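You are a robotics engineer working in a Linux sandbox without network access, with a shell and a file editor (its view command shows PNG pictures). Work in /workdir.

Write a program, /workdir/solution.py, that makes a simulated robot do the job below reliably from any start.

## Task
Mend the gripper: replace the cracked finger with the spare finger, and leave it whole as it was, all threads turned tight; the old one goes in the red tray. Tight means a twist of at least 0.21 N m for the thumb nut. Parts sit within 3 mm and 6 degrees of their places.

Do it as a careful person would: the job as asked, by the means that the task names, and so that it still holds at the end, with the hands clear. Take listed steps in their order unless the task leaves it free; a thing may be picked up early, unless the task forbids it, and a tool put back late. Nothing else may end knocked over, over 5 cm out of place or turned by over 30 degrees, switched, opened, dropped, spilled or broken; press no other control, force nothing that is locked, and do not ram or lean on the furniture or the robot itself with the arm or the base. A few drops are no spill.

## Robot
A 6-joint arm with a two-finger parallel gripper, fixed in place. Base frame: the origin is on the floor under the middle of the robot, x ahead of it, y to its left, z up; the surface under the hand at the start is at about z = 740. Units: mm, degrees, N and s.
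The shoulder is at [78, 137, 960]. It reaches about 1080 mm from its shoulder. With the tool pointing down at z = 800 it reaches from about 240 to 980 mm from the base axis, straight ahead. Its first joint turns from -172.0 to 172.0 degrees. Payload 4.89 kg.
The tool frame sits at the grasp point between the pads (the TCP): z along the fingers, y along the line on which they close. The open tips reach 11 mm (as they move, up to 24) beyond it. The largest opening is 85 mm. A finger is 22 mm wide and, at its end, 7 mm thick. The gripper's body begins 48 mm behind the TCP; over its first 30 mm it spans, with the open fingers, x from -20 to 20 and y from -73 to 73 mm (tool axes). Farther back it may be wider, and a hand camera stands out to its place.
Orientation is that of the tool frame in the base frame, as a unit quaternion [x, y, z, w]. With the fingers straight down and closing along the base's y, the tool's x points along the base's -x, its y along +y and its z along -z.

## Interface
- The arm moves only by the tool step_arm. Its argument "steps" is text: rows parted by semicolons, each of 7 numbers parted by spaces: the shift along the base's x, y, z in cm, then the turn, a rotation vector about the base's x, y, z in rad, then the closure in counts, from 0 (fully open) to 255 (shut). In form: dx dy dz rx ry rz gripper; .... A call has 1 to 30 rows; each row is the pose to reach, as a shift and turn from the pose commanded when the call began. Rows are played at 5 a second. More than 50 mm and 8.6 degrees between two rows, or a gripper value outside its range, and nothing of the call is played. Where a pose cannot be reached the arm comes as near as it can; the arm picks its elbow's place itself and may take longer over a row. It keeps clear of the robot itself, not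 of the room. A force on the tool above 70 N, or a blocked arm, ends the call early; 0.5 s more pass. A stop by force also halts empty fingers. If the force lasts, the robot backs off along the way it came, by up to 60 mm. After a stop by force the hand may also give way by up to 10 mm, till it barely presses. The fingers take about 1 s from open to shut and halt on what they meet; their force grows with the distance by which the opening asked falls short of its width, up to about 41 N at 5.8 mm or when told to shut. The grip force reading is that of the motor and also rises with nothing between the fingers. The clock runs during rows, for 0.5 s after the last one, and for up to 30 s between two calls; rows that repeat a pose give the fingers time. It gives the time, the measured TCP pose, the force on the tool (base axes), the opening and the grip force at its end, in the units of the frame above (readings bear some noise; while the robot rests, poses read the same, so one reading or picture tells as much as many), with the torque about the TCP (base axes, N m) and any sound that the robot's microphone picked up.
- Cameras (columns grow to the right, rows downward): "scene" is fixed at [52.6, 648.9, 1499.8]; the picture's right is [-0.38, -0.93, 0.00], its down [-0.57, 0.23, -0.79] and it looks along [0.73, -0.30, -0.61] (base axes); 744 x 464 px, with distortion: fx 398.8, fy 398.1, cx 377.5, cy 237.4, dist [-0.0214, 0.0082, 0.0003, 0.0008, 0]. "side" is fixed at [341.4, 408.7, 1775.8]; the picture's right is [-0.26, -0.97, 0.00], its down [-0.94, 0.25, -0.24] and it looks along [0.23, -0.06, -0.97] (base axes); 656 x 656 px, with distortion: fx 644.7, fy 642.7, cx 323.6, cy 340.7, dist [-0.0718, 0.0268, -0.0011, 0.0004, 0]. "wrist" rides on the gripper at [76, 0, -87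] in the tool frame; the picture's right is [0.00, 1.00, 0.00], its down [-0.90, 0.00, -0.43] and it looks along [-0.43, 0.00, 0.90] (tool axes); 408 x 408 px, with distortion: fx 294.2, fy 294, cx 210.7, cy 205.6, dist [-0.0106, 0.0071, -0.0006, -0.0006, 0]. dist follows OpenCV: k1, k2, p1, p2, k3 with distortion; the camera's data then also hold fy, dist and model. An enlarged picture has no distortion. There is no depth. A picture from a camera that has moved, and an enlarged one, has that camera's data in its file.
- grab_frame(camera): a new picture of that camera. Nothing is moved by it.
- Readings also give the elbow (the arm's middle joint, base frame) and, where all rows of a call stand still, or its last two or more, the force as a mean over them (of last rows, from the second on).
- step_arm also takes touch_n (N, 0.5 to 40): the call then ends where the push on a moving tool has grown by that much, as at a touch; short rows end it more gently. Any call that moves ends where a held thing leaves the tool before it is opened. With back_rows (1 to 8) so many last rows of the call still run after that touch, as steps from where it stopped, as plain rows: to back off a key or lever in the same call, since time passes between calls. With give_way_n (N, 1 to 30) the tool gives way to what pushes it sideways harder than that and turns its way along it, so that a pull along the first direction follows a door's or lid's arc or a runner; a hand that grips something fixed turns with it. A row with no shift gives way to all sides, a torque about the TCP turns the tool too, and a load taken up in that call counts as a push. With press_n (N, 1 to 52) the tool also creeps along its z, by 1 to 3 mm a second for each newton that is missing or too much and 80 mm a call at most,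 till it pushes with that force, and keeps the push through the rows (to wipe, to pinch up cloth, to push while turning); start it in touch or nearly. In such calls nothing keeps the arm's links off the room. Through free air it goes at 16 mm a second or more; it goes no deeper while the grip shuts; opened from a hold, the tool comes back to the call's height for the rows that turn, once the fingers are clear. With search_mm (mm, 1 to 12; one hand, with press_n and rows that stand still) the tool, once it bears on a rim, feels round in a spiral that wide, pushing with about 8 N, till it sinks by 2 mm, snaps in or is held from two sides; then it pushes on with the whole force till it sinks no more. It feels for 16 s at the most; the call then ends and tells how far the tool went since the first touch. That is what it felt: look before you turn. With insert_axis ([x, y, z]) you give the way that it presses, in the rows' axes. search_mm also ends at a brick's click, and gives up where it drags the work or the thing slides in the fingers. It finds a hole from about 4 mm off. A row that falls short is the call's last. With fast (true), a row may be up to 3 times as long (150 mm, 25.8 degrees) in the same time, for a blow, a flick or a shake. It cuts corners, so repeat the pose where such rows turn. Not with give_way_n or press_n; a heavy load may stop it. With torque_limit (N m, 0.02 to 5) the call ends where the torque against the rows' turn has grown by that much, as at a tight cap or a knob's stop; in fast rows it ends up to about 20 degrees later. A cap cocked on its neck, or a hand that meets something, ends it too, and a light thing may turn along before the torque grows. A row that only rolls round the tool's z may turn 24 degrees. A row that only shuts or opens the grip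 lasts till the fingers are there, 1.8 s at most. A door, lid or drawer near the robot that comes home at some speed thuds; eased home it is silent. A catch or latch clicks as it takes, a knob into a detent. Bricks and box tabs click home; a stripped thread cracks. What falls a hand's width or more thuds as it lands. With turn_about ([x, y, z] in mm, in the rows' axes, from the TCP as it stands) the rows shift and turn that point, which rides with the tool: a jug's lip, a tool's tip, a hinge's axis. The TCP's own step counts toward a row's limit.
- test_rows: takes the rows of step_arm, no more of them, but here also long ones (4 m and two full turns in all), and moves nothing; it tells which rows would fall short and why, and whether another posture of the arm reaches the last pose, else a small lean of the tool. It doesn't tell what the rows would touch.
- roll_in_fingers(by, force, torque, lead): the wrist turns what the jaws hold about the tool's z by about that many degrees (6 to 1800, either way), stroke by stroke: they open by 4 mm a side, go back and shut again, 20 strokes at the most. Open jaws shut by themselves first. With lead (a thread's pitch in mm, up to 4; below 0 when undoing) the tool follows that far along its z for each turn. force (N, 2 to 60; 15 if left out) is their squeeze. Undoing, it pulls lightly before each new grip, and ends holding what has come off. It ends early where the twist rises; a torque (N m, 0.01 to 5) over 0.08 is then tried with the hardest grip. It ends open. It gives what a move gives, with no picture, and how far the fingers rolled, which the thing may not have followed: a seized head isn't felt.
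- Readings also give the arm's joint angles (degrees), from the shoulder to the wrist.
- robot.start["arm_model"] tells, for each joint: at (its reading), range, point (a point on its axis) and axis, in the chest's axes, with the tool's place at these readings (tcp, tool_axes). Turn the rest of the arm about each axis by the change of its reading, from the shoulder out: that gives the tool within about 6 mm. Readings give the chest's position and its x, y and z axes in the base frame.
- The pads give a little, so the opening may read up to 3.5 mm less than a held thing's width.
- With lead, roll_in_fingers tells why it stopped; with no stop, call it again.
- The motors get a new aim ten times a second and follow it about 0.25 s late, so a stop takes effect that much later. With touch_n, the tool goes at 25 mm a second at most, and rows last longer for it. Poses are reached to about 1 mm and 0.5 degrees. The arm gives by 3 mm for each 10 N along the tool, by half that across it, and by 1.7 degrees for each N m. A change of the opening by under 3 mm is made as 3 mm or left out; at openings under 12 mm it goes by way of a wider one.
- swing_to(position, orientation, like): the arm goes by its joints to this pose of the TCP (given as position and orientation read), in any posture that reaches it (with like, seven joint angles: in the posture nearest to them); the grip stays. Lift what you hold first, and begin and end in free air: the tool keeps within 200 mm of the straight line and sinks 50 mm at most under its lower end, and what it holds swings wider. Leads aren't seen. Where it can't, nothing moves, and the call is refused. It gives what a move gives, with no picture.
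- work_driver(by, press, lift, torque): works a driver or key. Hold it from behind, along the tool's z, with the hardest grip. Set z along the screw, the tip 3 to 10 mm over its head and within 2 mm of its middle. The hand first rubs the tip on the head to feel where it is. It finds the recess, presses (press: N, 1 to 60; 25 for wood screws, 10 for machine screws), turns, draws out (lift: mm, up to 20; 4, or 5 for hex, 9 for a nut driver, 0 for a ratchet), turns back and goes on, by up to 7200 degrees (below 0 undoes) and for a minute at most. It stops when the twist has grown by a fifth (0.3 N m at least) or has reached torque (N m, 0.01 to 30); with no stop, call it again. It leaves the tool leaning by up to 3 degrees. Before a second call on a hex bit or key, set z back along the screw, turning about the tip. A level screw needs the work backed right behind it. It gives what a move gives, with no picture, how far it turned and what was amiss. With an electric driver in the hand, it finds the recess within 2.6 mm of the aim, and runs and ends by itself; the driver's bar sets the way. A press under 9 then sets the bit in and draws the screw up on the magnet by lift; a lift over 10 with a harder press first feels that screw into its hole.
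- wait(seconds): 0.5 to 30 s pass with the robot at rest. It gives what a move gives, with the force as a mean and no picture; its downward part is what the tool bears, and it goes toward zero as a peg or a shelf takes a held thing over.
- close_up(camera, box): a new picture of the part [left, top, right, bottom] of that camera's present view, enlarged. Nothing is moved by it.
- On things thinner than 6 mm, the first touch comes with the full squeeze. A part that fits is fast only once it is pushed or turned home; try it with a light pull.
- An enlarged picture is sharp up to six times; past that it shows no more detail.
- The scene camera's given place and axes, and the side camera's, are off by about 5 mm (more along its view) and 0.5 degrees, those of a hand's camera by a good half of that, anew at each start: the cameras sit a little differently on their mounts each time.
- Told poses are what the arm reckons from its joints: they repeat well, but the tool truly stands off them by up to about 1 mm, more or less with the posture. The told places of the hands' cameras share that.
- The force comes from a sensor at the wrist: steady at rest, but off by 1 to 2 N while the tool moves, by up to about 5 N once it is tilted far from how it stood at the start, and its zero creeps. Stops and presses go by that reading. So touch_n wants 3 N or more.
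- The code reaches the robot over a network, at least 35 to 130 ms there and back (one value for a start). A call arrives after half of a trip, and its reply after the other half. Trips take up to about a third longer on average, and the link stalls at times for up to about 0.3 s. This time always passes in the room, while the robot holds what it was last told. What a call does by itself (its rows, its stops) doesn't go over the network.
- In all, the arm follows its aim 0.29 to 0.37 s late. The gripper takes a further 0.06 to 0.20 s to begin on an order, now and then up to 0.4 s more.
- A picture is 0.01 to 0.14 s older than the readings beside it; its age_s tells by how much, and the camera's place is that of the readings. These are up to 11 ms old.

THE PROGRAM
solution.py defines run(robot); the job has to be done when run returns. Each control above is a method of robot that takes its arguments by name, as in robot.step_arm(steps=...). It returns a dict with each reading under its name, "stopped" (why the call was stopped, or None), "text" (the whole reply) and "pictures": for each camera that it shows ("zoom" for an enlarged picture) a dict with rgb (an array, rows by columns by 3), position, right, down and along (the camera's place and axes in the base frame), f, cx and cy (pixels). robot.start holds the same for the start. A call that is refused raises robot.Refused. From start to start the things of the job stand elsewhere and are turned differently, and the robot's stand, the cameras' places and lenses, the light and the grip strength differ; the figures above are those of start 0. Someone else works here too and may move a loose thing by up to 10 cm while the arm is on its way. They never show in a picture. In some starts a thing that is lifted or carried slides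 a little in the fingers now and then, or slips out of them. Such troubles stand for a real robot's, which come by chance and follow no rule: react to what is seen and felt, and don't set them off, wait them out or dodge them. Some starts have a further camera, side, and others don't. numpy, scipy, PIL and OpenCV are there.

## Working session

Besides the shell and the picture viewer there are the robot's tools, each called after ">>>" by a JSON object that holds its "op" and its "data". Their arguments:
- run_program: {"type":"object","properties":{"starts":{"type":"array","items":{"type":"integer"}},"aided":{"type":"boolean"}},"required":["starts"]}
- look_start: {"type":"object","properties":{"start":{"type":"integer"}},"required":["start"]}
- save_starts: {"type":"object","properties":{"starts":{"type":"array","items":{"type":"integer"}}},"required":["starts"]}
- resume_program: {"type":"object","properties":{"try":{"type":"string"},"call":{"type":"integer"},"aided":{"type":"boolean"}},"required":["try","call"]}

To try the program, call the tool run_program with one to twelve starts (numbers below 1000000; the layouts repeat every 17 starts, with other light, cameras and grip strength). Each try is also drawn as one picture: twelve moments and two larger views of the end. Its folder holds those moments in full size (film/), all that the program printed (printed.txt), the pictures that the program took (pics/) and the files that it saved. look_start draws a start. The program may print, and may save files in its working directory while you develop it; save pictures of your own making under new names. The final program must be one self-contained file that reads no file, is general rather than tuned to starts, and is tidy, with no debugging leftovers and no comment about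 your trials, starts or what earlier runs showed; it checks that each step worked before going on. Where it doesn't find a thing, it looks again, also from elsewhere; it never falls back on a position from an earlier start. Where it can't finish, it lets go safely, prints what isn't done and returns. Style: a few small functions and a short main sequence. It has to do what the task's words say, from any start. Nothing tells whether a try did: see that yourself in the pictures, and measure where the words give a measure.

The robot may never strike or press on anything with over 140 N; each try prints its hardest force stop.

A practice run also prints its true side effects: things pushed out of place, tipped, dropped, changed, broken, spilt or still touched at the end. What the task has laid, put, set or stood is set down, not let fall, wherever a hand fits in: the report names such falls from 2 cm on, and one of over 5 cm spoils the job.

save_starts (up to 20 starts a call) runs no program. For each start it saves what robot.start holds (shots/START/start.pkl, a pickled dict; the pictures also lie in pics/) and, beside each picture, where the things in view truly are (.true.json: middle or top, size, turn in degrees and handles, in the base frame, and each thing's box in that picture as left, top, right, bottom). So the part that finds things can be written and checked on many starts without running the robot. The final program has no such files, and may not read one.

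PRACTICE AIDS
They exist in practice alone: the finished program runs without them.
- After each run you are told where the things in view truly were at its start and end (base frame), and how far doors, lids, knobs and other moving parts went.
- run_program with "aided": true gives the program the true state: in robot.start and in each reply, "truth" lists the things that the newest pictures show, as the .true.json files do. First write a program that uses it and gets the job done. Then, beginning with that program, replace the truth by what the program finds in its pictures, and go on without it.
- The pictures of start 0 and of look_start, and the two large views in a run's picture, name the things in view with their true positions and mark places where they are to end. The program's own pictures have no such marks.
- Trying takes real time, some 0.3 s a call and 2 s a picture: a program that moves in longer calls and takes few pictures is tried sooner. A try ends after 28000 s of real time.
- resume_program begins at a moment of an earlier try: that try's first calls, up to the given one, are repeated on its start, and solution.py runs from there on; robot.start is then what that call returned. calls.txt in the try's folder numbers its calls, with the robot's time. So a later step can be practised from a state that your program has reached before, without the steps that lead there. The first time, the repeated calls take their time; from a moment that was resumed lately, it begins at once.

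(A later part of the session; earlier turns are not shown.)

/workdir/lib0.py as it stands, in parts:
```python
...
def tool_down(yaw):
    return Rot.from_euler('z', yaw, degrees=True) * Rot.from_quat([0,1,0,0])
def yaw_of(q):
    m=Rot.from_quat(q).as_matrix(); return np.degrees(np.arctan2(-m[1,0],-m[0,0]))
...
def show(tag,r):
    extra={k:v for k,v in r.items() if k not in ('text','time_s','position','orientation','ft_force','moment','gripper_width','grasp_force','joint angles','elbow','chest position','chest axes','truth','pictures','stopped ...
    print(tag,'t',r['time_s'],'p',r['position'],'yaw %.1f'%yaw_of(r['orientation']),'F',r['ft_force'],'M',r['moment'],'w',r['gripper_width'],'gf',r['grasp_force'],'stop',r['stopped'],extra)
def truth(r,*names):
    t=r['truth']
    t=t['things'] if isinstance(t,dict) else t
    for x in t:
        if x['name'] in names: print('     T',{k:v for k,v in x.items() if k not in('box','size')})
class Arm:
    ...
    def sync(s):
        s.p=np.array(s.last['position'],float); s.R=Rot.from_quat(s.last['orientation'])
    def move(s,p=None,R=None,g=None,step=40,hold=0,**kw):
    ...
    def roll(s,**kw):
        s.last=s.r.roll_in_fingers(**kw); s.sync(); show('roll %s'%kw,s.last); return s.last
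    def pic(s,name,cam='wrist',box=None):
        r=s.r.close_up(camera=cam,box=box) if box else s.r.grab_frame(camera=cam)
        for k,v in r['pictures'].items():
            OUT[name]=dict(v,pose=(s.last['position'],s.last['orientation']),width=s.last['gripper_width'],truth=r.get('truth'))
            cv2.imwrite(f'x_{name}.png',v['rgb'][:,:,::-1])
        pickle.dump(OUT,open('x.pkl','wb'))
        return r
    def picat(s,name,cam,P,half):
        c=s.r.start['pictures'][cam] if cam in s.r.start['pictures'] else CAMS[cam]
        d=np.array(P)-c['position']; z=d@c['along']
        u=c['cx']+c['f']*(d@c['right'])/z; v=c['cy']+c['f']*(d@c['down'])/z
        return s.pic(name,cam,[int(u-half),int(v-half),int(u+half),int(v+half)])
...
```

>>> {"op": "run_program", "data": {"starts": [0], "aided": true}}

```text
start 0: the program ran to its end; ended at 167 s after 29 calls; force stops 0; side effects: none; picture: runs/003_start0/film.png
truly, at the start (base frame, mm): blue finger middle [640.0, 480.0, 820.0], turned -90.0 degrees; blue finger middle [640.0, 415.0, 820.0], turned -90.0 degrees; blue finger middle [640.0, 350.0, 820.0], turned -90.0 degrees; spare finger middle [589.0, 42.0, 772.0], turned -125.0 degrees; blue finger middle [640.0, 220.0, 820.0], turned -90.0 degrees; keeper plate middle [640.0, 350.0, 809.0], turned -90.0 degrees; thumb nut middle [640.0, 528.0, 815.0], turned -90.0 degrees; thumb nut middle [640.0, 172.0, 815.0], turned -90.0 degrees; cracked finger middle [640.0, 285.0, 820.0], turned -90.0 degrees; red tray top [636.0, 627.0, 744.0], turned -152.0 degrees; green tray middle [589.0, 42.0, 750.0], turned -125.0 degrees
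truly, at the end (base frame, mm): blue finger middle [640.0, 480.0, 820.0], turned -90.0 degrees; blue finger middle [640.0, 415.0, 820.0], turned -90.0 degrees; blue finger middle [640.0, 350.0, 820.0], turned -90.0 degrees; spare finger middle [589.0, 42.0, 772.0], turned -125.0 degrees; blue finger middle [640.0, 220.0, 820.0], turned -90.0 degrees; keeper plate middle [640.0, 350.0, 809.0], turned -90.0 degrees; thumb nut middle [640.0, 528.0, 815.0], turned -90.0 degrees; thumb nut middle [640.0, 172.0, 818.0], turned 39.0 degrees; cracked finger middle [640.0, 285.0, 820.0], turned -90.0 degrees; red tray top [636.0, 627.0, 744.0], turned -152.0 degrees; green tray middle [589.0, 42.0, 750.0], turned -125.0 degrees; leaflet middle [831.0, 328.0, 873.0], turned -90.0 degrees; box of shims middle [1029.0, 50.0, 768.0], turned -89.0 degrees; box of dowels middle [1025.0, -18.0, 760.0], turned -91.0 degrees
None {'mean force': [-0.18, 0.67, 0.44], 'fingers rolled': -90.0, 'strokes': 2}
time_s: 32.8
position: [639.1, 172.1, 833.3]
orientation: [0.866, -0.5, 0.0, 0.001]
ft_force: [-0.3, 0.5, 0.5]
mean force: [-0.18, 0.67, 0.44]
moment: [-0.09, -0.03, -0.01]
gripper_width: 44.9
grasp_force: 0.0
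joint angles: [3.8, 27.6, 0.0, 104.1, 131.6, 90.1, -116.2]
elbow: [256.1, 20.1, 1335.9]
chest position: [-0.2, 0.0, 959.9]
chest axes: [[1.0, 0.0, 0.0], [0.0, 1.0, 0.0], [0.0, 0.0, 1.0]]
fingers rolled: -90.0
strokes: 2
     T {'name': 'thumb nut', 'centre': [640.0, 528.0, 815.0], 'yaw': -90.0, 'tilt': 0, 'foot_top_z': [806.0, 824.0]}
     T {'name': 'thumb nut', 'centre': [640.0, 172.0, 815.0], 'yaw': 0.0, 'tilt': 0, 'foot_top_z': [806.0, 824.0]}
roll {'by': -360, 'lead': -1} t 98.2 p [638.9, 172.1, 835.8] yaw 118.8 F [0.0, 0.4, -0.3] M [-0.08, 0.0, -0.02] w 42.9 gf 0.1 stop None {'mean force': [0.16, 0.43, -0.04], 'fingers rolled': -360.0, 'strokes': 6}
time_s: 98.2
position: [638.9, 172.1, 835.8]
orientation: [0.861, -0.509, 0.008, 0.001]
ft_force: [0.0, 0.4, -0.3]
mean force: [0.16, 0.43, -0.04]
moment: [-0.08, 0.0, -0.02]
gripper_width: 42.9
grasp_force: 0.1
joint angles: [3.9, 27.2, 0.0, 104.6, 132.5, 90.5, -114.9]
elbow: [254.1, 20.0, 1337.9]
chest position: [-0.2, 0.0, 959.9]
chest axes: [[1.0, 0.0, 0.0], [0.0, 1.0, 0.0], [0.0, 0.0, 1.0]]
fingers rolled: -360.0
strokes: 6
     T {'name': 'thumb nut', 'centre': [640.0, 528.0, 815.0], 'yaw': -90.0, 'tilt': 0, 'foot_top_z': [806.0, 824.0]}
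     T {'name': 'thumb nut', 'centre': [640.0, 172.0, 817.0], 'yaw': 6.0, 'tilt': 0, 'foot_top_z': [808.0, 826.0]}
roll {'by': -720, 'lead': -1} t 166.2 p [638.6, 172.7, 838.7] yaw 151.6 F [0.2, 0.1, -0.1] M [-0.02, 0.01, 0.0] w 85.1 gf 0.1 stop None {'mean force': [-0.72, -1.83, -0.6], 'fingers rolled': -400.0, 'strokes': 3}
time_s: 166.2
position: [638.6, 172.7, 838.7]
orientation: [0.969, -0.245, 0.004, -0.002]
ft_force: [0.2, 0.1, -0.1]
mean force: [-0.72, -1.83, -0.6]
moment: [-0.02, 0.01, 0.0]
gripper_width: 85.1
grasp_force: 0.1
joint angles: [3.8, 26.9, 0.0, 104.4, 131.8, 90.0, -147.8]
elbow: [252.0, 20.1, 1338.9]
chest position: [-0.2, 0.0, 959.9]
chest axes: [[1.0, 0.0, 0.0], [0.0, 1.0, 0.0], [0.0, 0.0, 1.0]]
fingers rolled: -400.0
strokes: 3
     T {'name': 'thumb nut', 'centre': [640.0, 528.0, 815.0], 'yaw': -90.0, 'tilt': 0, 'foot_top_z': [806.0, 824.0]}
     T {'name': 'thumb nut', 'centre': [640.0, 172.0, 818.0], 'yaw': 39.0, 'tilt': 0, 'foot_top_z': [809.0, 827.0]}
```

```bash
cd /workdir; grep -E "^(move|roll|     T)" runs/003_start0/printed.txt | cut -c1-260; cat runs/003_start0/calls.txt | tr '\n' ';'; cat > mk.py <<'E'
import sys,cv2,numpy as np
d=sys.argv[1]; size=int(sys.argv[2]); cols=int(sys.argv[3]); names=sys.argv[4:]
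ims=[]
for n in names:
    im=cv2.imread(f'{d}/x_{n}.png') if not n.endswith('.png') else cv2.imread(f'{d}/{n}')
    s=size/max(im.shape[:2]); im=cv2.resize(im,None,fx=s,fy=s,interpolation=cv2.INTER_CUBIC if s>1 else cv2.INTER_AREA)
    c=np.zeros((size,size,3),np.uint8); c[:im.shape[0],:im.shape[1]]=im[:size,:size]; cv2.putText(c,n[-22:],(5,20),0,0.6,(0,255,255),2); ims.append(c)
while len(ims)%cols: ims.append(ims[0]*0)
cv2.imwrite('v/a.png',np.vstack([np.hstack(ims[i:i+cols]) for i in range(0,len(ims),cols)]))
E
python mk.py runs/003_start0 408 4 g0 g100 g160 g255 n0 n1 n2 n3 n0s n1s n2s n3s
```

```text
move [640. 172. 950.] g0 t 3.1 p [639.8, 172.3, 949.8] yaw 90.2 F [0.0, 0.0, -0.1] M [-0.01, 0.01, 0.01] w 85.1 gf 0.0 stop None {}
move [640. 172. 950.] g0 t 4.1 p [639.8, 172.0, 949.9] yaw 90.0 F [0.1, -0.3, -0.3] M [0.02, 0.01, 0.01] w 85.1 gf 0.1 stop None {'mean force': [-0.08, -0.11, -0.03]}
move [640. 172. 950.] g50 t 5.6 p [639.8, 172.0, 949.9] yaw 90.0 F [0.0, -0.4, 0.0] M [0.04, 0.01, 0.01] w 68.3 gf 0.0 stop None {'mean force': [-0.09, -0.14, 0.02]}
move [640. 172. 950.] g100 t 7.1 p [639.8, 172.0, 949.9] yaw 90.0 F [0.1, -0.1, -0.3] M [-0.01, 0.02, 0.01] w 52.5 gf 0.1 stop None {'mean force': [-0.11, -0.14, 0.01]}
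move [640. 172. 950.] g130 t 8.6 p [639.8, 172.0, 949.9] yaw 90.0 F [-0.1, 0.1, 0.1] M [-0.03, -0.01, 0.0] w 42.2 gf 0.0 stop None {'mean force': [-0.09, -0.13, 0.01]}
move [640. 172. 950.] g160 t 9.9 p [639.8, 172.0, 949.9] yaw 90.0 F [0.0, 0.1, -0.1] M [-0.03, 0.0, 0.01] w 32.3 gf 0.1 stop None {'mean force': [-0.07, -0.11, -0.01]}
move [640. 172. 950.] g200 t 11.4 p [639.8, 172.0, 949.9] yaw 90.0 F [-0.2, -0.3, 0.0] M [0.03, -0.02, 0.0] w 18.5 gf 0.1 stop None {'mean force': [-0.1, -0.12, -0.04]}
move [640. 172. 950.] g255 t 12.9 p [639.8, 172.0, 949.9] yaw 90.0 F [0.0, -0.2, 0.0] M [0.02, 0.01, 0.0] w 0.0 gf 30.9 stop None {'mean force': [-0.11, -0.09, -0.02]}
move [640. 172. 950.] g125 t 14.6 p [639.8, 172.0, 949.9] yaw 90.0 F [0.0, -0.3, -0.1] M [0.02, 0.0, 0.0] w 43.6 gf 0.0 stop None {'mean force': [-0.13, -0.09, -0.04]}
move [640. 172. 860.] g125 t 15.9 p [639.9, 172.0, 859.8] yaw 90.0 F [0.0, 0.1, -0.3] M [-0.03, -0.01, 0.0] w 43.6 gf 0.1 stop None {}
move [640. 172. 833.] g125 t 17.3 p [639.7, 172.3, 833.0] yaw 90.0 F [-0.2, 0.1, 0.1] M [-0.03, -0.03, -0.02] w 43.6 gf 0.1 stop None {}
roll {'by': -90, 'lead': -1} t 32.8 p [639.1, 172.1, 833.3] yaw 120.0 F [-0.3, 0.5, 0.5] M [-0.09, -0.03, -0.01] w 44.9 gf 0.0 stop None {'mean force': [-0.18, 0.67, 0.44], 'fingers rolled': -90.0, 'strokes': 2}
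     T {'name': 'thumb nut', 'centre': [640.0, 528.0, 815.0], 'yaw': -90.0, 'tilt': 0, 'foot_top_z': [806.0, 824.0]}
     T {'name': 'thumb nut', 'centre': [640.0, 172.0, 815.0], 'yaw': 0.0, 'tilt': 0, 'foot_top_z': [806.0, 824.0]}
roll {'by': -360, 'lead': -1} t 98.2 p [638.9, 172.1, 835.8] yaw 118.8 F [0.0, 0.4, -0.3] M [-0.08, 0.0, -0.02] w 42.9 gf 0.1 stop None {'mean force': [0.16, 0.43, -0.04], 'fingers rolled': -360.0, 'strokes': 6}
     T {'name': 'thumb nut', 'centre': [640.0, 528.0, 815.0], 'yaw': -90.0, 'tilt': 0, 'foot_top_z': [806.0, 824.0]}
     T {'name': 'thumb nut', 'centre': [640.0, 172.0, 817.0], 'yaw': 6.0, 'tilt': 0, 'foot_top_z': [808.0, 826.0]}
roll {'by': -720, 'lead': -1} t 166.2 p [638.6, 172.7, 838.7] yaw 151.6 F [0.2, 0.1, -0.1] M [-0.02, 0.01, 0.0] w 85.1 gf 0.1 stop None {'mean force': [-0.72, -1.83, -0.6], 'fingers rolled': -400.0, 'strokes': 3}
     T {'name': 'thumb nut', 'centre': [640.0, 528.0, 815.0], 'yaw': -90.0, 'tilt': 0, 'foot_top_z': [806.0, 824.0]}
     T {'name': 'thumb nut', 'centre': [640.0, 172.0, 818.0], 'yaw': 39.0, 'tilt': 0, 'foot_top_z': [809.0, 827.0]}
1 3.1 s step_arm;2 4.1 s step_arm;3 4.2 s grab_frame;4 5.6 s step_arm;5 5.7 s grab_frame;6 7.1 s step_arm;7 7.2 s grab_frame;8 8.6 s step_arm;9 8.7 s grab_frame;10 9.9 s step_arm;11 10.0 s grab_frame;12 11.4 s step_arm;13 11.5 s grab_frame;14 12.9 s step_arm;15 13.0 s grab_frame;16 14.6 s step_arm;17 15.9 s step_arm;18 17.3 s step_arm;19 17.4 s grab_frame;20 17.6 s close_up;21 32.8 s roll_in_fingers;22 33.0 s grab_frame;23 33.1 s close_up;24 98.2 s roll_in_fingers;25 98.3 s grab_frame;26 98.5 s close_up;27 166.2 s roll_in_fingers;28 166.4 s grab_frame;29 166.5 s close_up;
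```

View /workdir/v/a.png

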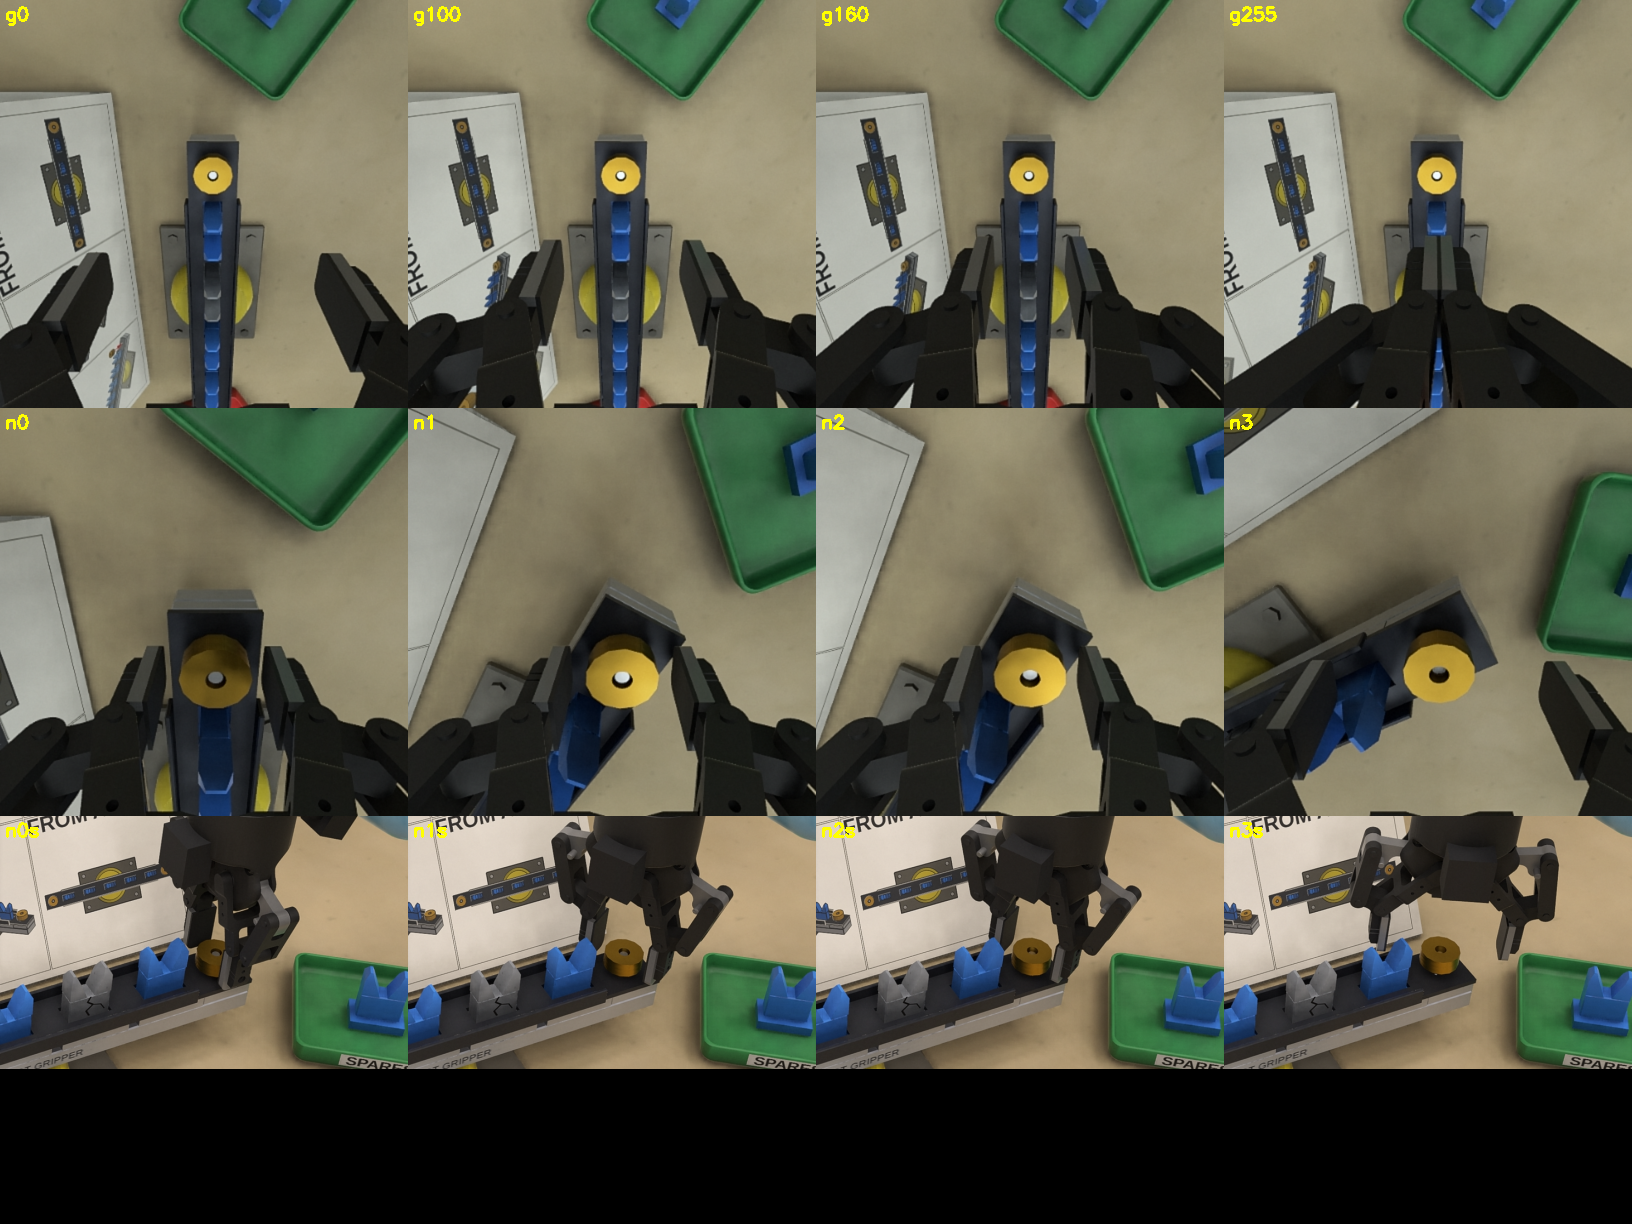

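```bash
cd /workdir; cat > e1.py <<'E'
def run(robot):
    a=Arm(robot)
    a.move([640,172,838],tool_down(90),g=125)
    a.move([640,172,836])
    for i in range(8):
        r=a.roll(by=-360,lead=-1.25)
        truth(r,'thumb nut')
        if r['stopped']: print(r['text']); break
    truth(a.pic('n3'),'thumb nut'); a.picat('n3s','scene',[640,172,830],40)
    a.g=255
    a.move(a.p+[0,0,30],step=10)
    truth(a.pic('n4'),'thumb nut'); a.picat('n4s','scene',[640,172,830],40)
    a.pic('n4z',box=[140,170,290,320])
E
cat lib0.py e1.py > solution.py
```

```text
(no output)
```

>>> {"op": "resume_program", "data": {"try": "003_start0", "call": 27, "aided": true}}

```text
start 0: the program ran to its end; ended at 309 s after 10 calls; force stops 0; side effects: none; picture: runs/004_start0/film.png
truly, at the start (base frame, mm): blue finger middle [640.0, 480.0, 820.0], turned -90.0 degrees; blue finger middle [640.0, 415.0, 820.0], turned -90.0 degrees; blue finger middle [640.0, 350.0, 820.0], turned -90.0 degrees; spare finger middle [589.0, 42.0, 772.0], turned -125.0 degrees; blue finger middle [640.0, 220.0, 820.0], turned -90.0 degrees; keeper plate middle [640.0, 350.0, 809.0], turned -90.0 degrees; thumb nut middle [640.0, 528.0, 815.0], turned -90.0 degrees; thumb nut middle [640.0, 172.0, 815.0], turned -90.0 degrees; cracked finger middle [640.0, 285.0, 820.0], turned -90.0 degrees; red tray top [636.0, 627.0, 744.0], turned -152.0 degrees; green tray middle [589.0, 42.0, 750.0], turned -125.0 degrees
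truly, at the end (base frame, mm): blue finger middle [640.0, 480.0, 820.0], turned -90.0 degrees; blue finger middle [640.0, 415.0, 820.0], turned -90.0 degrees; blue finger middle [640.0, 350.0, 820.0], turned -90.0 degrees; spare finger middle [589.0, 42.0, 772.0], turned -125.0 degrees; blue finger middle [640.0, 220.0, 820.0], turned -90.0 degrees; keeper plate middle [640.0, 350.0, 809.0], turned -90.0 degrees; thumb nut middle [640.0, 528.0, 815.0], turned -90.0 degrees; thumb nut middle [640.0, 172.0, 819.0], turned 107.0 degrees; cracked finger middle [640.0, 285.0, 820.0], turned -90.0 degrees; red tray top [636.0, 627.0, 744.0], turned -152.0 degrees; leaflet middle [831.0, 328.0, 873.0], turned -90.0 degrees; green tray middle [589.0, 42.0, 750.0], turned -125.0 degrees; red tray middle [636.0, 627.0, 750.0], turned -152.0 degrees; box of shims middle [1029.0, 50.0, 768.0], turned -89.0 degrees
move [640. 172. 838.] g125 t 168.6 p [639.6, 171.6, 837.7] yaw 90.2 F [0.4, 0.4, 0.3] M [-0.05, 0.05, -0.02] w 43.9 gf 0.1 stop None {}
move [640. 172. 836.] g125 t 169.5 p [639.3, 171.5, 836.6] yaw 90.3 F [0.0, 0.2, 0.4] M [-0.03, 0.0, -0.02] w 43.9 gf 0.0 stop None {}
roll {'by': -360, 'lead': -1.25} t 234.2 p [639.1, 171.8, 838.4] yaw 96.6 F [0.0, 0.3, 0.1] M [-0.05, -0.01, 0.0] w 44.9 gf 0.1 stop None {'mean force': [0.0, 0.19, -0.02], 'fingers rolled': -360.0, 'strokes': 6}
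     T {'name': 'thumb nut', 'centre': [640.0, 528.0, 815.0], 'yaw': -90.0, 'tilt': 0, 'foot_top_z': [806.0, 824.0]}
     T {'name': 'thumb nut', 'centre': [640.0, 172.0, 819.0], 'yaw': 45.0, 'tilt': 0, 'foot_top_z': [810.0, 828.0]}
roll {'by': -360, 'lead': -1.25} t 306.9 p [640.7, 220.3, 851.5] yaw -91.9 F [-0.7, 0.3, 0.2] M [-0.03, -0.08, 0.11] w 14.5 gf 40.4 stop the grip shut on nothing {'mean force': [-0.87, 0.49, 0.11], 'fingers rolled': -61.0, 'strokes': 2}
     T {'name': 'thumb nut', 'centre': [640.0, 528.0, 815.0], 'yaw': -90.0, 'tilt': 0, 'foot_top_z': [806.0, 824.0]}
     T {'name': 'thumb nut', 'centre': [640.0, 172.0, 819.0], 'yaw': 107.0, 'tilt': 0, 'foot_top_z': [810.0, 828.0]}
time_s: 306.9
position: [640.7, 220.3, 851.5]
orientation: [0.719, 0.695, -0.015, -0.007]
ft_force: [-0.7, 0.3, 0.2]
mean force: [-0.87, 0.49, 0.11]
moment: [-0.03, -0.08, 0.11]
gripper_width: 14.5
grasp_force: 40.4
joint angles: [8.4, 28.4, 0.0, 98.8, 125.5, 90.4, 100.4]
elbow: [258.9, 36.9, 1334.1]
chest position: [-0.2, 0.0, 959.9]
chest axes: [[1.0, 0.0, 0.0], [0.0, 1.0, 0.0], [0.0, 0.0, 1.0]]
fingers rolled: -61.0
strokes: 2
stopped: the grip shut on nothing
     T {'name': 'thumb nut', 'centre': [640.0, 528.0, 815.0], 'yaw': -90.0, 'tilt': 0, 'foot_top_z': [806.0, 824.0]}
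     T {'name': 'thumb nut', 'centre': [640.0, 172.0, 819.0], 'yaw': 107.0, 'tilt': 0, 'foot_top_z': [810.0, 828.0]}
move [640.7 220.3 881.5] g255 t 308.7 p [641.0, 219.8, 882.7] yaw -91.9 F [-0.5, 0.3, 0.0] M [-0.05, -0.06, 0.02] w 0.0 gf 28.9 stop stopped in row 3: the held thing left the tool; the commanded pose is now the measured one {'stopped in row 3': 'the held thing left the tool; the commanded pose is now the measured one'}
     T {'name': 'thumb nut', 'centre': [640.0, 528.0, 815.0], 'yaw': -90.0, 'tilt': 0, 'foot_top_z': [806.0, 824.0]}
     T {'name': 'thumb nut', 'centre': [640.0, 172.0, 819.0], 'yaw': 107.0, 'tilt': 0, 'foot_top_z': [810.0, 828.0]}
```

```bash
cd /workdir; d=$(ls -d runs/* | tail -1); echo $d; grep -E "^(move|roll|     T)" $d/printed.txt | grep -v 528.0 | cut -c1-300; python mk.py $d 500 3 n3 n4 n4z n3s n4s
```

```text
runs/004_start0
move [640. 172. 838.] g125 t 168.6 p [639.6, 171.6, 837.7] yaw 90.2 F [0.4, 0.4, 0.3] M [-0.05, 0.05, -0.02] w 43.9 gf 0.1 stop None {}
move [640. 172. 836.] g125 t 169.5 p [639.3, 171.5, 836.6] yaw 90.3 F [0.0, 0.2, 0.4] M [-0.03, 0.0, -0.02] w 43.9 gf 0.0 stop None {}
roll {'by': -360, 'lead': -1.25} t 234.2 p [639.1, 171.8, 838.4] yaw 96.6 F [0.0, 0.3, 0.1] M [-0.05, -0.01, 0.0] w 44.9 gf 0.1 stop None {'mean force': [0.0, 0.19, -0.02], 'fingers rolled': -360.0, 'strokes': 6}
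     T {'name': 'thumb nut', 'centre': [640.0, 172.0, 819.0], 'yaw': 45.0, 'tilt': 0, 'foot_top_z': [810.0, 828.0]}
roll {'by': -360, 'lead': -1.25} t 306.9 p [640.7, 220.3, 851.5] yaw -91.9 F [-0.7, 0.3, 0.2] M [-0.03, -0.08, 0.11] w 14.5 gf 40.4 stop the grip shut on nothing {'mean force': [-0.87, 0.49, 0.11], 'fingers rolled': -61.0, 'strokes': 2}
     T {'name': 'thumb nut', 'centre': [640.0, 172.0, 819.0], 'yaw': 107.0, 'tilt': 0, 'foot_top_z': [810.0, 828.0]}
     T {'name': 'thumb nut', 'centre': [640.0, 172.0, 819.0], 'yaw': 107.0, 'tilt': 0, 'foot_top_z': [810.0, 828.0]}
move [640.7 220.3 881.5] g255 t 308.7 p [641.0, 219.8, 882.7] yaw -91.9 F [-0.5, 0.3, 0.0] M [-0.05, -0.06, 0.02] w 0.0 gf 28.9 stop stopped in row 3: the held thing left the tool; the commanded pose is now the measured one {'stopped in row 3': 'the held thing left the tool; the commanded pose is no
     T {'name': 'thumb nut', 'centre': [640.0, 172.0, 819.0], 'yaw': 107.0, 'tilt': 0, 'foot_top_z': [810.0, 828.0]}
```

View /workdir/runs/004_start0/film.png

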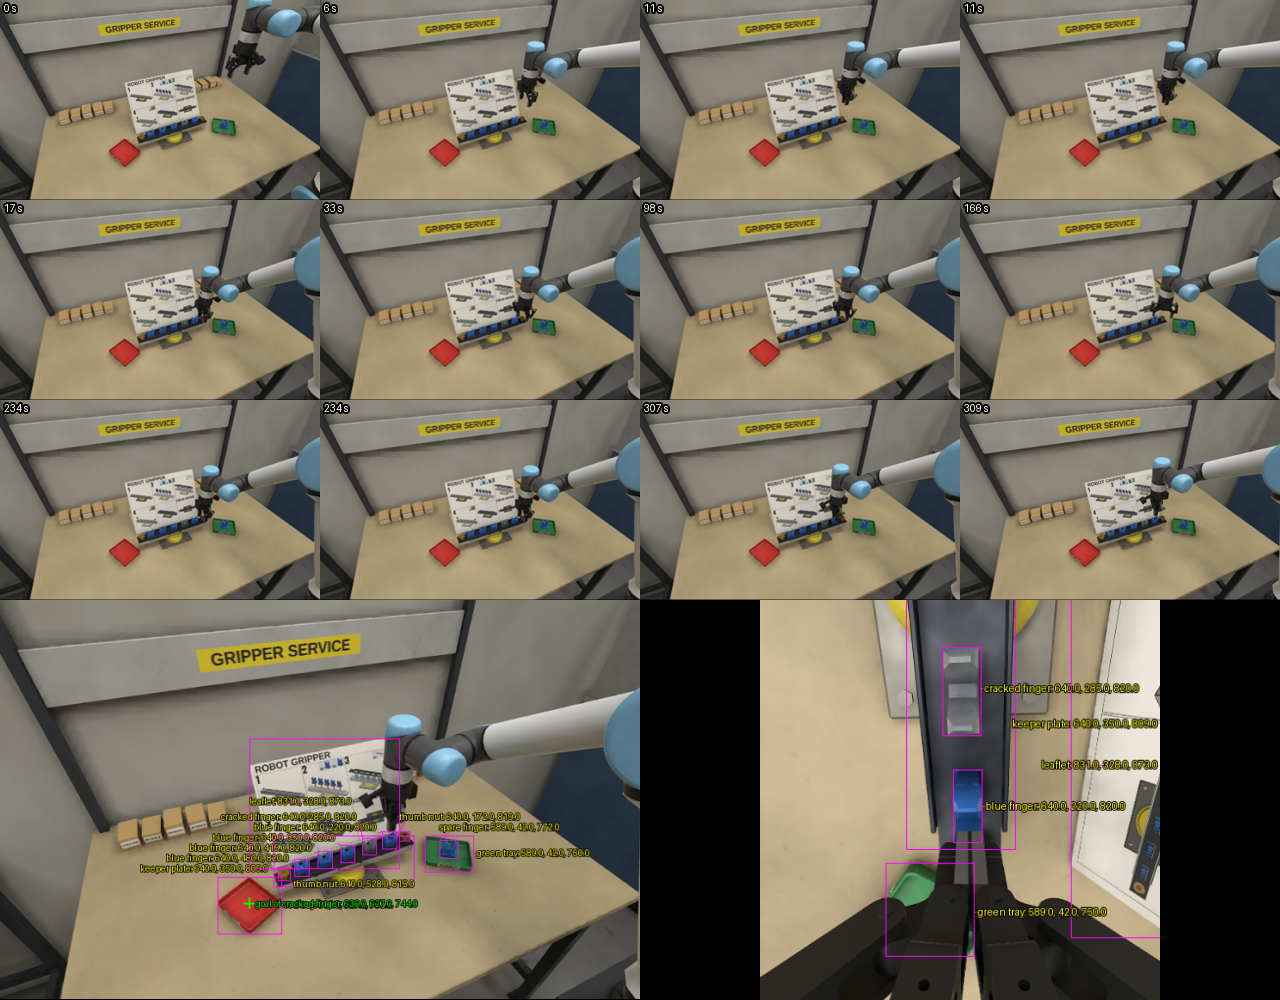

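```bash
cd /workdir; cat >> lib0.py <<'E'
def rows_to(a, seq, **kw):
    """seq: list of (p,yaw,g)"""
    rows=[]
    y0=yaw_of(a.R.as_quat())
    for p,yaw,g in seq:
        d=(np.array(p)-a.p)/10; rv=(tool_down(yaw)*a.R.inv()).as_rotvec()
        rows.append('%.3f %.3f %.3f %.5f %.5f %.5f %d'%(*d,*rv,g))
    a.last=a.r.step_arm(steps='; '.join(rows),**kw)
    a.p=np.array(seq[-1][0],float); a.R=tool_down(seq[-1][1]); a.g=seq[-1][2]
    if a.last['stopped']: a.sync()
    return a.last
E
cat > e1.py <<'E'
def run(robot):
    a=Arm(robot)
    a.move([640,172,950],tool_down(90),g=135)
    a.move([640,172,860],tool_down(40))
    a.move([640,172,833],step=10)
    z=833; P=lambda z:[640,172,z]
    show('grip',rows_to(a,[(P(z),40,185)]))
    for y in (42,44,46,48,50,54,58,64):
        r=rows_to(a,[(P(z),y,185)]); show('first',r)
    truth(r,'thumb nut')
    show('open',rows_to(a,[(P(z),64,135),(P(z),52,135),(P(z),40,135)]))
    for i in range(30):
        seq=[(P(z),40,175)]+[(P(z+1.25*k*20/360),40+20*k,175) for k in range(1,6)]
        z+=1.25*100/360
        seq+=[(P(z+1.2),140,175)]
        try:
            r=rows_to(a,seq)
        except robot.Refused as e:
            print('refused',e); return
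        show('stroke %d z %.1f'%(i,z),r); truth(r,'thumb nut')
        if r['ft_force'][2]>-1.2:
            r=rows_to(a,[(P(z+3),140,175)]); show('pull',r)
            if r['ft_force'][2]>-2: break
        r=rows_to(a,[(P(z),140,175),(P(z),140,135)]+[(P(z),140-20*k,135) for k in range(1,6)])
    a.move(a.p+[0,0,30],step=10)
    truth(a.pic('n4'),'thumb nut'); a.picat('n4s','scene',[640,172,830],40)
    a.pic('n4z',box=[140,170,290,320])
E
cat lib0.py e1.py > solution.py
```

```text
(no output)
```

>>> {"op": "run_program", "data": {"starts": [0], "aided": true}}

```text
start 0: the program crashed; ended at 103 s after 55 calls; force stops 0; side effects: keeper nut is still touched; picture: runs/005_start0/film.png
truly, at the start (base frame, mm): blue finger middle [640.0, 480.0, 820.0], turned -90.0 degrees; blue finger middle [640.0, 415.0, 820.0], turned -90.0 degrees; blue finger middle [640.0, 350.0, 820.0], turned -90.0 degrees; spare finger middle [589.0, 42.0, 772.0], turned -125.0 degrees; blue finger middle [640.0, 220.0, 820.0], turned -90.0 degrees; keeper plate middle [640.0, 350.0, 809.0], turned -90.0 degrees; thumb nut middle [640.0, 528.0, 815.0], turned -90.0 degrees; thumb nut middle [640.0, 172.0, 815.0], turned -90.0 degrees; cracked finger middle [640.0, 285.0, 820.0], turned -90.0 degrees; red tray top [636.0, 627.0, 744.0], turned -152.0 degrees; green tray middle [589.0, 42.0, 750.0], turned -125.0 degrees
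truly, at the end (base frame, mm): blue finger middle [640.0, 480.0, 820.0], turned -90.0 degrees; blue finger middle [640.0, 415.0, 820.0], turned -90.0 degrees; blue finger middle [640.0, 350.0, 820.0], turned -90.0 degrees; spare finger middle [589.0, 42.0, 772.0], turned -125.0 degrees; blue finger middle [640.0, 220.0, 820.0], turned -90.0 degrees; keeper plate middle [640.0, 350.0, 809.0], turned -90.0 degrees; thumb nut middle [640.0, 528.0, 815.0], turned -90.0 degrees; thumb nut middle [640.0, 172.0, 820.0], turned 158.0 degrees; cracked finger middle [640.0, 285.0, 820.0], turned -90.0 degrees; red tray top [636.0, 627.0, 744.0], turned -152.0 degrees; green tray middle [589.0, 42.0, 750.0], turned -125.0 degrees; leaflet middle [831.0, 328.0, 873.0], turned -90.0 degrees; box of shims middle [1029.0, 50.0, 768.0], turned -89.0 degrees; box of dowels middle [1025.0, -18.0, 760.0], turned -91.0 degrees
foot_top_z': [806.0, 824.0]}
     T {'name': 'thumb nut', 'centre': [640.0, 172.0, 819.0], 'yaw': -63.0, 'tilt': 0, 'foot_top_z': [810.0, 828.0]}
pull t 86.7 p [638.4, 172.6, 837.8] yaw 140.2 F [-4.3, 2.7, -5.5] M [-0.01, 0.07, -0.02] w 27.7 gf 20.0 stop None {}
stroke 12 z 837.5 t 91.4 p [638.6, 172.5, 838.1] yaw 140.0 F [-2.6, 0.8, -1.1] M [0.0, 0.21, -0.04] w 27.7 gf 20.1 stop None {}
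     T {'name': 'thumb nut', 'centre': [640.0, 528.0, 815.0], 'yaw': -90.0, 'tilt': 0, 'foot_top_z': [806.0, 824.0]}
     T {'name': 'thumb nut', 'centre': [640.0, 172.0, 819.0], 'yaw': 27.0, 'tilt': 0, 'foot_top_z': [810.0, 828.0]}
pull t 92.3 p [638.7, 172.4, 838.1] yaw 140.2 F [-4.0, 2.2, -5.7] M [0.02, 0.04, -0.04] w 27.7 gf 20.2 stop None {}
stroke 13 z 837.9 t 97.0 p [638.3, 172.6, 838.8] yaw 139.9 F [-6.0, 2.0, -0.7] M [-0.01, 0.15, -0.04] w 27.7 gf 19.6 stop None {}
     T {'name': 'thumb nut', 'centre': [640.0, 528.0, 815.0], 'yaw': -90.0, 'tilt': 0, 'foot_top_z': [806.0, 824.0]}
     T {'name': 'thumb nut', 'centre': [640.0, 172.0, 819.0], 'yaw': 117.0, 'tilt': 0, 'foot_top_z': [810.0, 828.0]}
pull t 97.9 p [638.3, 172.6, 838.8] yaw 140.0 F [-4.2, 2.7, -5.4] M [0.0, 0.1, -0.03] w 27.7 gf 19.6 stop None {}
stroke 14 z 838.2 t 102.6 p [639.3, 172.8, 839.0] yaw 91.0 F [-0.6, 0.5, 0.3] M [-0.04, 0.01, -0.02] w 27.7 gf 4.6 stop stopped in row 4: the held thing left the tool; the commanded pose is now the measured one {'stopped in row 4': 'the held thing left the tool; the commanded pose is now the measured one'}
     T {'name': 'thumb nut', 'centre': [640.0, 528.0, 815.0], 'yaw': -90.0, 'tilt': 0, 'foot_top_z': [806.0, 824.0]}
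     T {'name': 'thumb nut', 'centre': [640.0, 172.0, 820.0], 'yaw': 158.0, 'tilt': 0, 'foot_top_z': [811.0, 829.0]}
Traceback (most recent call last):
  File "solution.py", line 80, in run
    r=rows_to(a,[(P(z+3),140,175)]); show('pull',r)
  File "solution.py", line 55, in rows_to
    a.last=a.r.step_arm(steps='; '.join(rows),**kw)
           ~~~~~~~~~~~~^^^^^^^^^^^^^^^^^^^^^^^^^^^^
Refused: row 1 steps farther than a row can; nothing moved
```

```bash
cd /workdir; d=$(ls -d runs/* | tail -1); echo $d; cat $d/printed.txt | grep -v 528.0 | sed -e "s/'name': 'thumb nut', //" | cut -c1-170 | head -60
```

```text
runs/005_start0
move [640. 172. 950.] g135 t 3.1 p [639.7, 172.3, 949.6] yaw 90.2 F [-0.1, 0.0, -0.1] M [-0.01, -0.01, 0.0] w 40.9 gf 0.0 stop None {}
move [640. 172. 860.] g135 t 5.3 p [640.2, 172.3, 860.0] yaw 40.0 F [-0.3, 0.6, 0.0] M [-0.1, -0.05, -0.02] w 40.9 gf 0.1 stop None {}
move [640. 172. 833.] g135 t 6.6 p [639.8, 172.3, 833.3] yaw 40.2 F [0.2, 0.1, 0.2] M [-0.01, 0.02, 0.01] w 40.9 gf 0.0 stop None {}
grip t 8.6 p [639.5, 172.5, 833.4] yaw 40.1 F [0.0, 0.5, 0.4] M [-0.05, 0.0, 0.0] w 30.0 gf 39.1 stop None {'mean force': [-0.2, 0.4, 0.48]}
first t 9.5 p [639.5, 172.6, 833.4] yaw 41.7 F [0.1, 0.4, 0.0] M [-0.06, 0.02, -0.06] w 30.0 gf 38.8 stop None {}
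first t 10.4 p [639.5, 172.6, 833.4] yaw 43.9 F [0.0, 0.1, -0.1] M [-0.01, 0.01, -0.02] w 30.0 gf 39.4 stop None {}
first t 11.4 p [639.5, 172.6, 833.4] yaw 46.0 F [-2.9, 1.1, 0.4] M [-0.06, -0.01, -0.05] w 30.0 gf 39.3 stop None {}
first t 12.4 p [639.4, 172.6, 833.4] yaw 47.9 F [-3.0, 0.9, 1.0] M [-0.04, 0.01, -0.01] w 30.0 gf 39.3 stop None {}
first t 13.3 p [639.4, 172.7, 833.4] yaw 50.1 F [-3.1, 1.4, 0.4] M [-0.09, -0.03, -0.03] w 30.0 gf 39.9 stop None {}
first t 14.2 p [639.4, 172.7, 833.4] yaw 53.9 F [-3.6, 1.3, 0.6] M [-0.1, -0.06, -0.04] w 30.0 gf 39.3 stop None {}
first t 15.2 p [639.3, 172.7, 833.4] yaw 57.8 F [-3.2, 1.6, 0.6] M [-0.11, -0.02, -0.05] w 30.0 gf 39.3 stop None {}
first t 16.1 p [639.3, 172.8, 833.4] yaw 63.9 F [-3.1, 1.3, 0.4] M [-0.08, 0.04, -0.03] w 30.0 gf 38.9 stop None {}
     T {'centre': [640.0, 172.0, 815.0], 'yaw': -66.0, 'tilt': 0, 'foot_top_z': [806.0, 824.0]}
open t 17.7 p [640.2, 172.1, 832.6] yaw 40.0 F [-0.1, 0.2, 0.0] M [-0.03, -0.01, 0.01] w 39.9 gf 0.0 stop None {}
stroke 0 z 833.3 t 20.1 p [638.9, 172.5, 832.9] yaw 140.0 F [-2.1, 2.3, -3.3] M [-0.07, 0.22, -0.04] w 27.7 gf 39.8 stop None {}
     T {'centre': [640.0, 172.0, 815.0], 'yaw': 27.0, 'tilt': 0, 'foot_top_z': [806.0, 824.0]}
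stroke 1 z 833.7 t 25.5 p [638.5, 172.6, 833.8] yaw 140.3 F [-4.9, 1.7, -0.9] M [0.08, 0.18, -0.03] w 27.7 gf 19.0 stop None {}
     T {'centre': [640.0, 172.0, 816.0], 'yaw': 117.0, 'tilt': 0, 'foot_top_z': [807.0, 825.0]}
pull t 26.5 p [638.4, 172.6, 833.8] yaw 140.3 F [-3.7, 2.1, -6.0] M [0.08, 0.08, -0.03] w 27.7 gf 19.0 stop None {}
stroke 2 z 834.0 t 31.8 p [638.4, 172.9, 834.3] yaw 139.8 F [-5.0, 2.4, -0.7] M [-0.02, 0.17, -0.04] w 27.7 gf 19.7 stop None {}
     T {'centre': [640.0, 172.0, 816.0], 'yaw': -153.0, 'tilt': 0, 'foot_top_z': [807.0, 825.0]}
pull t 32.7 p [638.4, 172.9, 834.3] yaw 139.8 F [-3.6, 2.8, -5.6] M [0.0, 0.1, -0.02] w 27.7 gf 19.3 stop None {}
stroke 3 z 834.4 t 37.8 p [638.4, 172.9, 834.8] yaw 140.1 F [-5.3, 1.9, -0.5] M [0.07, 0.15, -0.03] w 27.7 gf 19.4 stop None {}
     T {'centre': [640.0, 172.0, 816.0], 'yaw': -63.0, 'tilt': 0, 'foot_top_z': [807.0, 825.0]}
pull t 38.8 p [638.4, 172.9, 834.8] yaw 140.1 F [-3.6, 2.6, -5.6] M [0.0, 0.11, -0.02] w 27.7 gf 19.1 stop None {}
stroke 4 z 834.7 t 43.8 p [638.5, 172.5, 835.2] yaw 140.1 F [-3.0, 0.8, -1.6] M [0.0, 0.1, -0.04] w 27.7 gf 18.2 stop None {}
     T {'centre': [640.0, 172.0, 817.0], 'yaw': 27.0, 'tilt': 0, 'foot_top_z': [808.0, 826.0]}
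stroke 5 z 835.1 t 49.1 p [638.4, 172.5, 835.5] yaw 140.1 F [-2.7, 1.1, -0.9] M [0.0, 0.17, -0.04] w 27.7 gf 19.5 stop None {}
     T {'centre': [640.0, 172.0, 817.0], 'yaw': 117.0, 'tilt': 0, 'foot_top_z': [808.0, 826.0]}
pull t 50.1 p [638.4, 172.5, 835.5] yaw 140.1 F [-3.6, 2.6, -5.6] M [0.01, 0.11, -0.04] w 27.7 gf 19.0 stop None {}
stroke 6 z 835.4 t 55.2 p [638.3, 172.9, 835.9] yaw 139.9 F [-5.3, 2.1, -1.0] M [0.0, 0.22, -0.03] w 27.7 gf 19.7 stop None {}
     T {'centre': [640.0, 172.0, 817.0], 'yaw': -153.0, 'tilt': 0, 'foot_top_z': [808.0, 826.0]}
pull t 56.1 p [638.3, 172.9, 835.9] yaw 139.9 F [-3.8, 2.7, -5.7] M [-0.01, 0.16, -0.02] w 27.7 gf 19.2 stop None {}
stroke 7 z 835.8 t 61.4 p [638.4, 172.8, 836.4] yaw 140.2 F [-5.3, 1.7, -0.5] M [0.0, 0.14, -0.04] w 27.7 gf 19.7 stop None {}
     T {'centre': [640.0, 172.0, 818.0], 'yaw': -63.0, 'tilt': 0, 'foot_top_z': [809.0, 827.0]}
pull t 62.3 p [638.4, 172.8, 836.4] yaw 140.2 F [-3.5, 2.2, -5.6] M [0.0, 0.1, -0.03] w 27.7 gf 19.7 stop None {}
stroke 8 z 836.1 t 67.7 p [638.3, 173.1, 836.8] yaw 139.9 F [-5.5, 1.9, -1.0] M [-0.02, 0.16, -0.02] w 27.7 gf 19.5 stop None {}
     T {'centre': [640.0, 172.0, 818.0], 'yaw': 27.0, 'tilt': 0, 'foot_top_z': [809.0, 827.0]}
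pull t 68.6 p [638.3, 173.1, 836.8] yaw 139.9 F [-3.7, 2.3, -5.9] M [-0.02, 0.13, 0.0] w 27.7 gf 19.3 stop None {}
stroke 9 z 836.5 t 73.7 p [638.4, 172.7, 836.9] yaw 140.1 F [-5.5, 2.4, -0.7] M [-0.02, 0.12, -0.04] w 27.7 gf 19.6 stop None {}
     T {'centre': [640.0, 172.0, 818.0], 'yaw': 117.0, 'tilt': 0, 'foot_top_z': [809.0, 827.0]}
pull t 74.6 p [638.4, 172.7, 836.9] yaw 140.2 F [-3.9, 2.9, -5.4] M [-0.05, 0.1, -0.03] w 27.7 gf 19.1 stop None {}
stroke 10 z 836.8 t 80.0 p [638.5, 172.6, 837.5] yaw 140.0 F [-2.9, 0.9, -1.1] M [-0.05, 0.13, -0.03] w 27.7 gf 19.9 stop None {}
     T {'centre': [640.0, 172.0, 819.0], 'yaw': -153.0, 'tilt': 0, 'foot_top_z': [810.0, 828.0]}
pull t 80.9 p [638.5, 172.6, 837.5] yaw 140.0 F [-3.9, 2.4, -5.1] M [-0.05, 0.08, -0.03] w 27.7 gf 19.8 stop None {}
stroke 11 z 837.2 t 85.7 p [638.4, 172.6, 837.8] yaw 140.2 F [-5.9, 2.4, -0.8] M [-0.01, 0.11, -0.02] w 27.7 gf 20.0 stop None {}
     T {'centre': [640.0, 172.0, 819.0], 'yaw': -63.0, 'tilt': 0, 'foot_top_z': [810.0, 828.0]}
pull t 86.7 p [638.4, 172.6, 837.8] yaw 140.2 F [-4.3, 2.7, -5.5] M [-0.01, 0.07, -0.02] w 27.7 gf 20.0 stop None {}
stroke 12 z 837.5 t 91.4 p [638.6, 172.5, 838.1] yaw 140.0 F [-2.6, 0.8, -1.1] M [0.0, 0.21, -0.04] w 27.7 gf 20.1 stop None {}
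     T {'centre': [640.0, 172.0, 819.0], 'yaw': 27.0, 'tilt': 0, 'foot_top_z': [810.0, 828.0]}
pull t 92.3 p [638.7, 172.4, 838.1] yaw 140.2 F [-4.0, 2.2, -5.7] M [0.02, 0.04, -0.04] w 27.7 gf 20.2 stop None {}
stroke 13 z 837.9 t 97.0 p [638.3, 172.6, 838.8] yaw 139.9 F [-6.0, 2.0, -0.7] M [-0.01, 0.15, -0.04] w 27.7 gf 19.6 stop None {}
     T {'centre': [640.0, 172.0, 819.0], 'yaw': 117.0, 'tilt': 0, 'foot_top_z': [810.0, 828.0]}
pull t 97.9 p [638.3, 172.6, 838.8] yaw 140.0 F [-4.2, 2.7, -5.4] M [0.0, 0.1, -0.03] w 27.7 gf 19.6 stop None {}
stroke 14 z 838.2 t 102.6 p [639.3, 172.8, 839.0] yaw 91.0 F [-0.6, 0.5, 0.3] M [-0.04, 0.01, -0.02] w 27.7 gf 4.6 stop stopped in row 4: the held thing left the tool; th
     T {'centre': [640.0, 172.0, 820.0], 'yaw': 158.0, 'tilt': 0, 'foot_top_z': [811.0, 829.0]}
Traceback (most recent call last):
```

```bash
cd /workdir; cat >> lib0.py <<'E'
def unscrew(a,x,y,yaw0,z=833,verbose=True):
    lo,hi=yaw0-56,yaw0+56
    P=lambda z:[x,y,z]
    a.move([x,y,880],tool_down(lo),g=135)
    a.move(P(z),step=12)
    for i in range(20):
        seq=[(P(z),lo,200)]+[(P(z+1.25*k*22.4/360),lo+22.4*k,200) for k in range(1,6)]
        z+=1.25*112/360
        seq+=[(P(z+2),hi,200)]
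        r=rows_to(a,seq)
        show('stroke %d z %.1f'%(i,z),r)
        if r['stopped']: print('STOPPED'); return
        if r['position'][2]>z+1.4:
            r=rows_to(a,[(P(z+5),hi,200)]); show('pull',r)
            if r['position'][2]>z+4: break
        r=rows_to(a,[(P(z),hi,200),(P(z),hi,135)]+[(P(z),hi-22.4*k,135) for k in range(1,6)])
    truth(r,'thumb nut')
    a.move(P(z+25),step=8)
    a.move(P(z+45),tool_down(yaw0))
E
cat > e1.py <<'E'
def run(robot):
    a=Arm(robot)
    a.move([640,172,950],tool_down(90),g=135)
    unscrew(a,639,172.5,90)
    truth(a.pic('n4'),'thumb nut'); a.picat('n4s','scene',[640,172,850],25)
    a.pic('n4z',box=[140,170,290,320])
    a.move([520,250,880],tool_down(0))
    a.move([520,250,775])
    a.move([520,250,760],touch_n=4,step=3)
    a.move(g=100); 
    truth(a.pic('n5',box=[140,170,290,320]),'thumb nut')
    a.move([520,250,880])
    a.move([640,528,900],tool_down(-90))
    unscrew(a,639.5,528,-90)
    a.move([520,400,880],tool_down(0))
    a.move([520,400,775])
    a.move([520,400,760],touch_n=4,step=3)
    a.move(g=100); 
    a.move([520,400,880])
    a.move([640,528,880],tool_down(-90),g=0)
    truth(a.pic('p0',box=[120,120,300,300]),'thumb nut','keeper plate')
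    a.move([640,350,900],tool_down(90),g=50)
    a.move([640,350,828],step=15)
    a.pic('p1')
    a.move(g=255)
    a.pic('p2'); a.picat('p2s','scene',[640,350,830],50)
    for z in (830,834,840,850,865,880,900):
        r=a.move([640,350,z],step=5); truth(r,'keeper plate')
    a.pic('p3'); a.picat('p3s','scene',[640,350,850],100)
    a.move([440,350,900])
    a.move([440,350,780])
    a.move([440,350,755],touch_n=5,step=3)
    a.move(g=50); 
    truth(a.pic('p4'),'keeper plate')
    a.move([440,350,900])
E
cat lib0.py e1.py > solution.py
```

```text
(no output)
```

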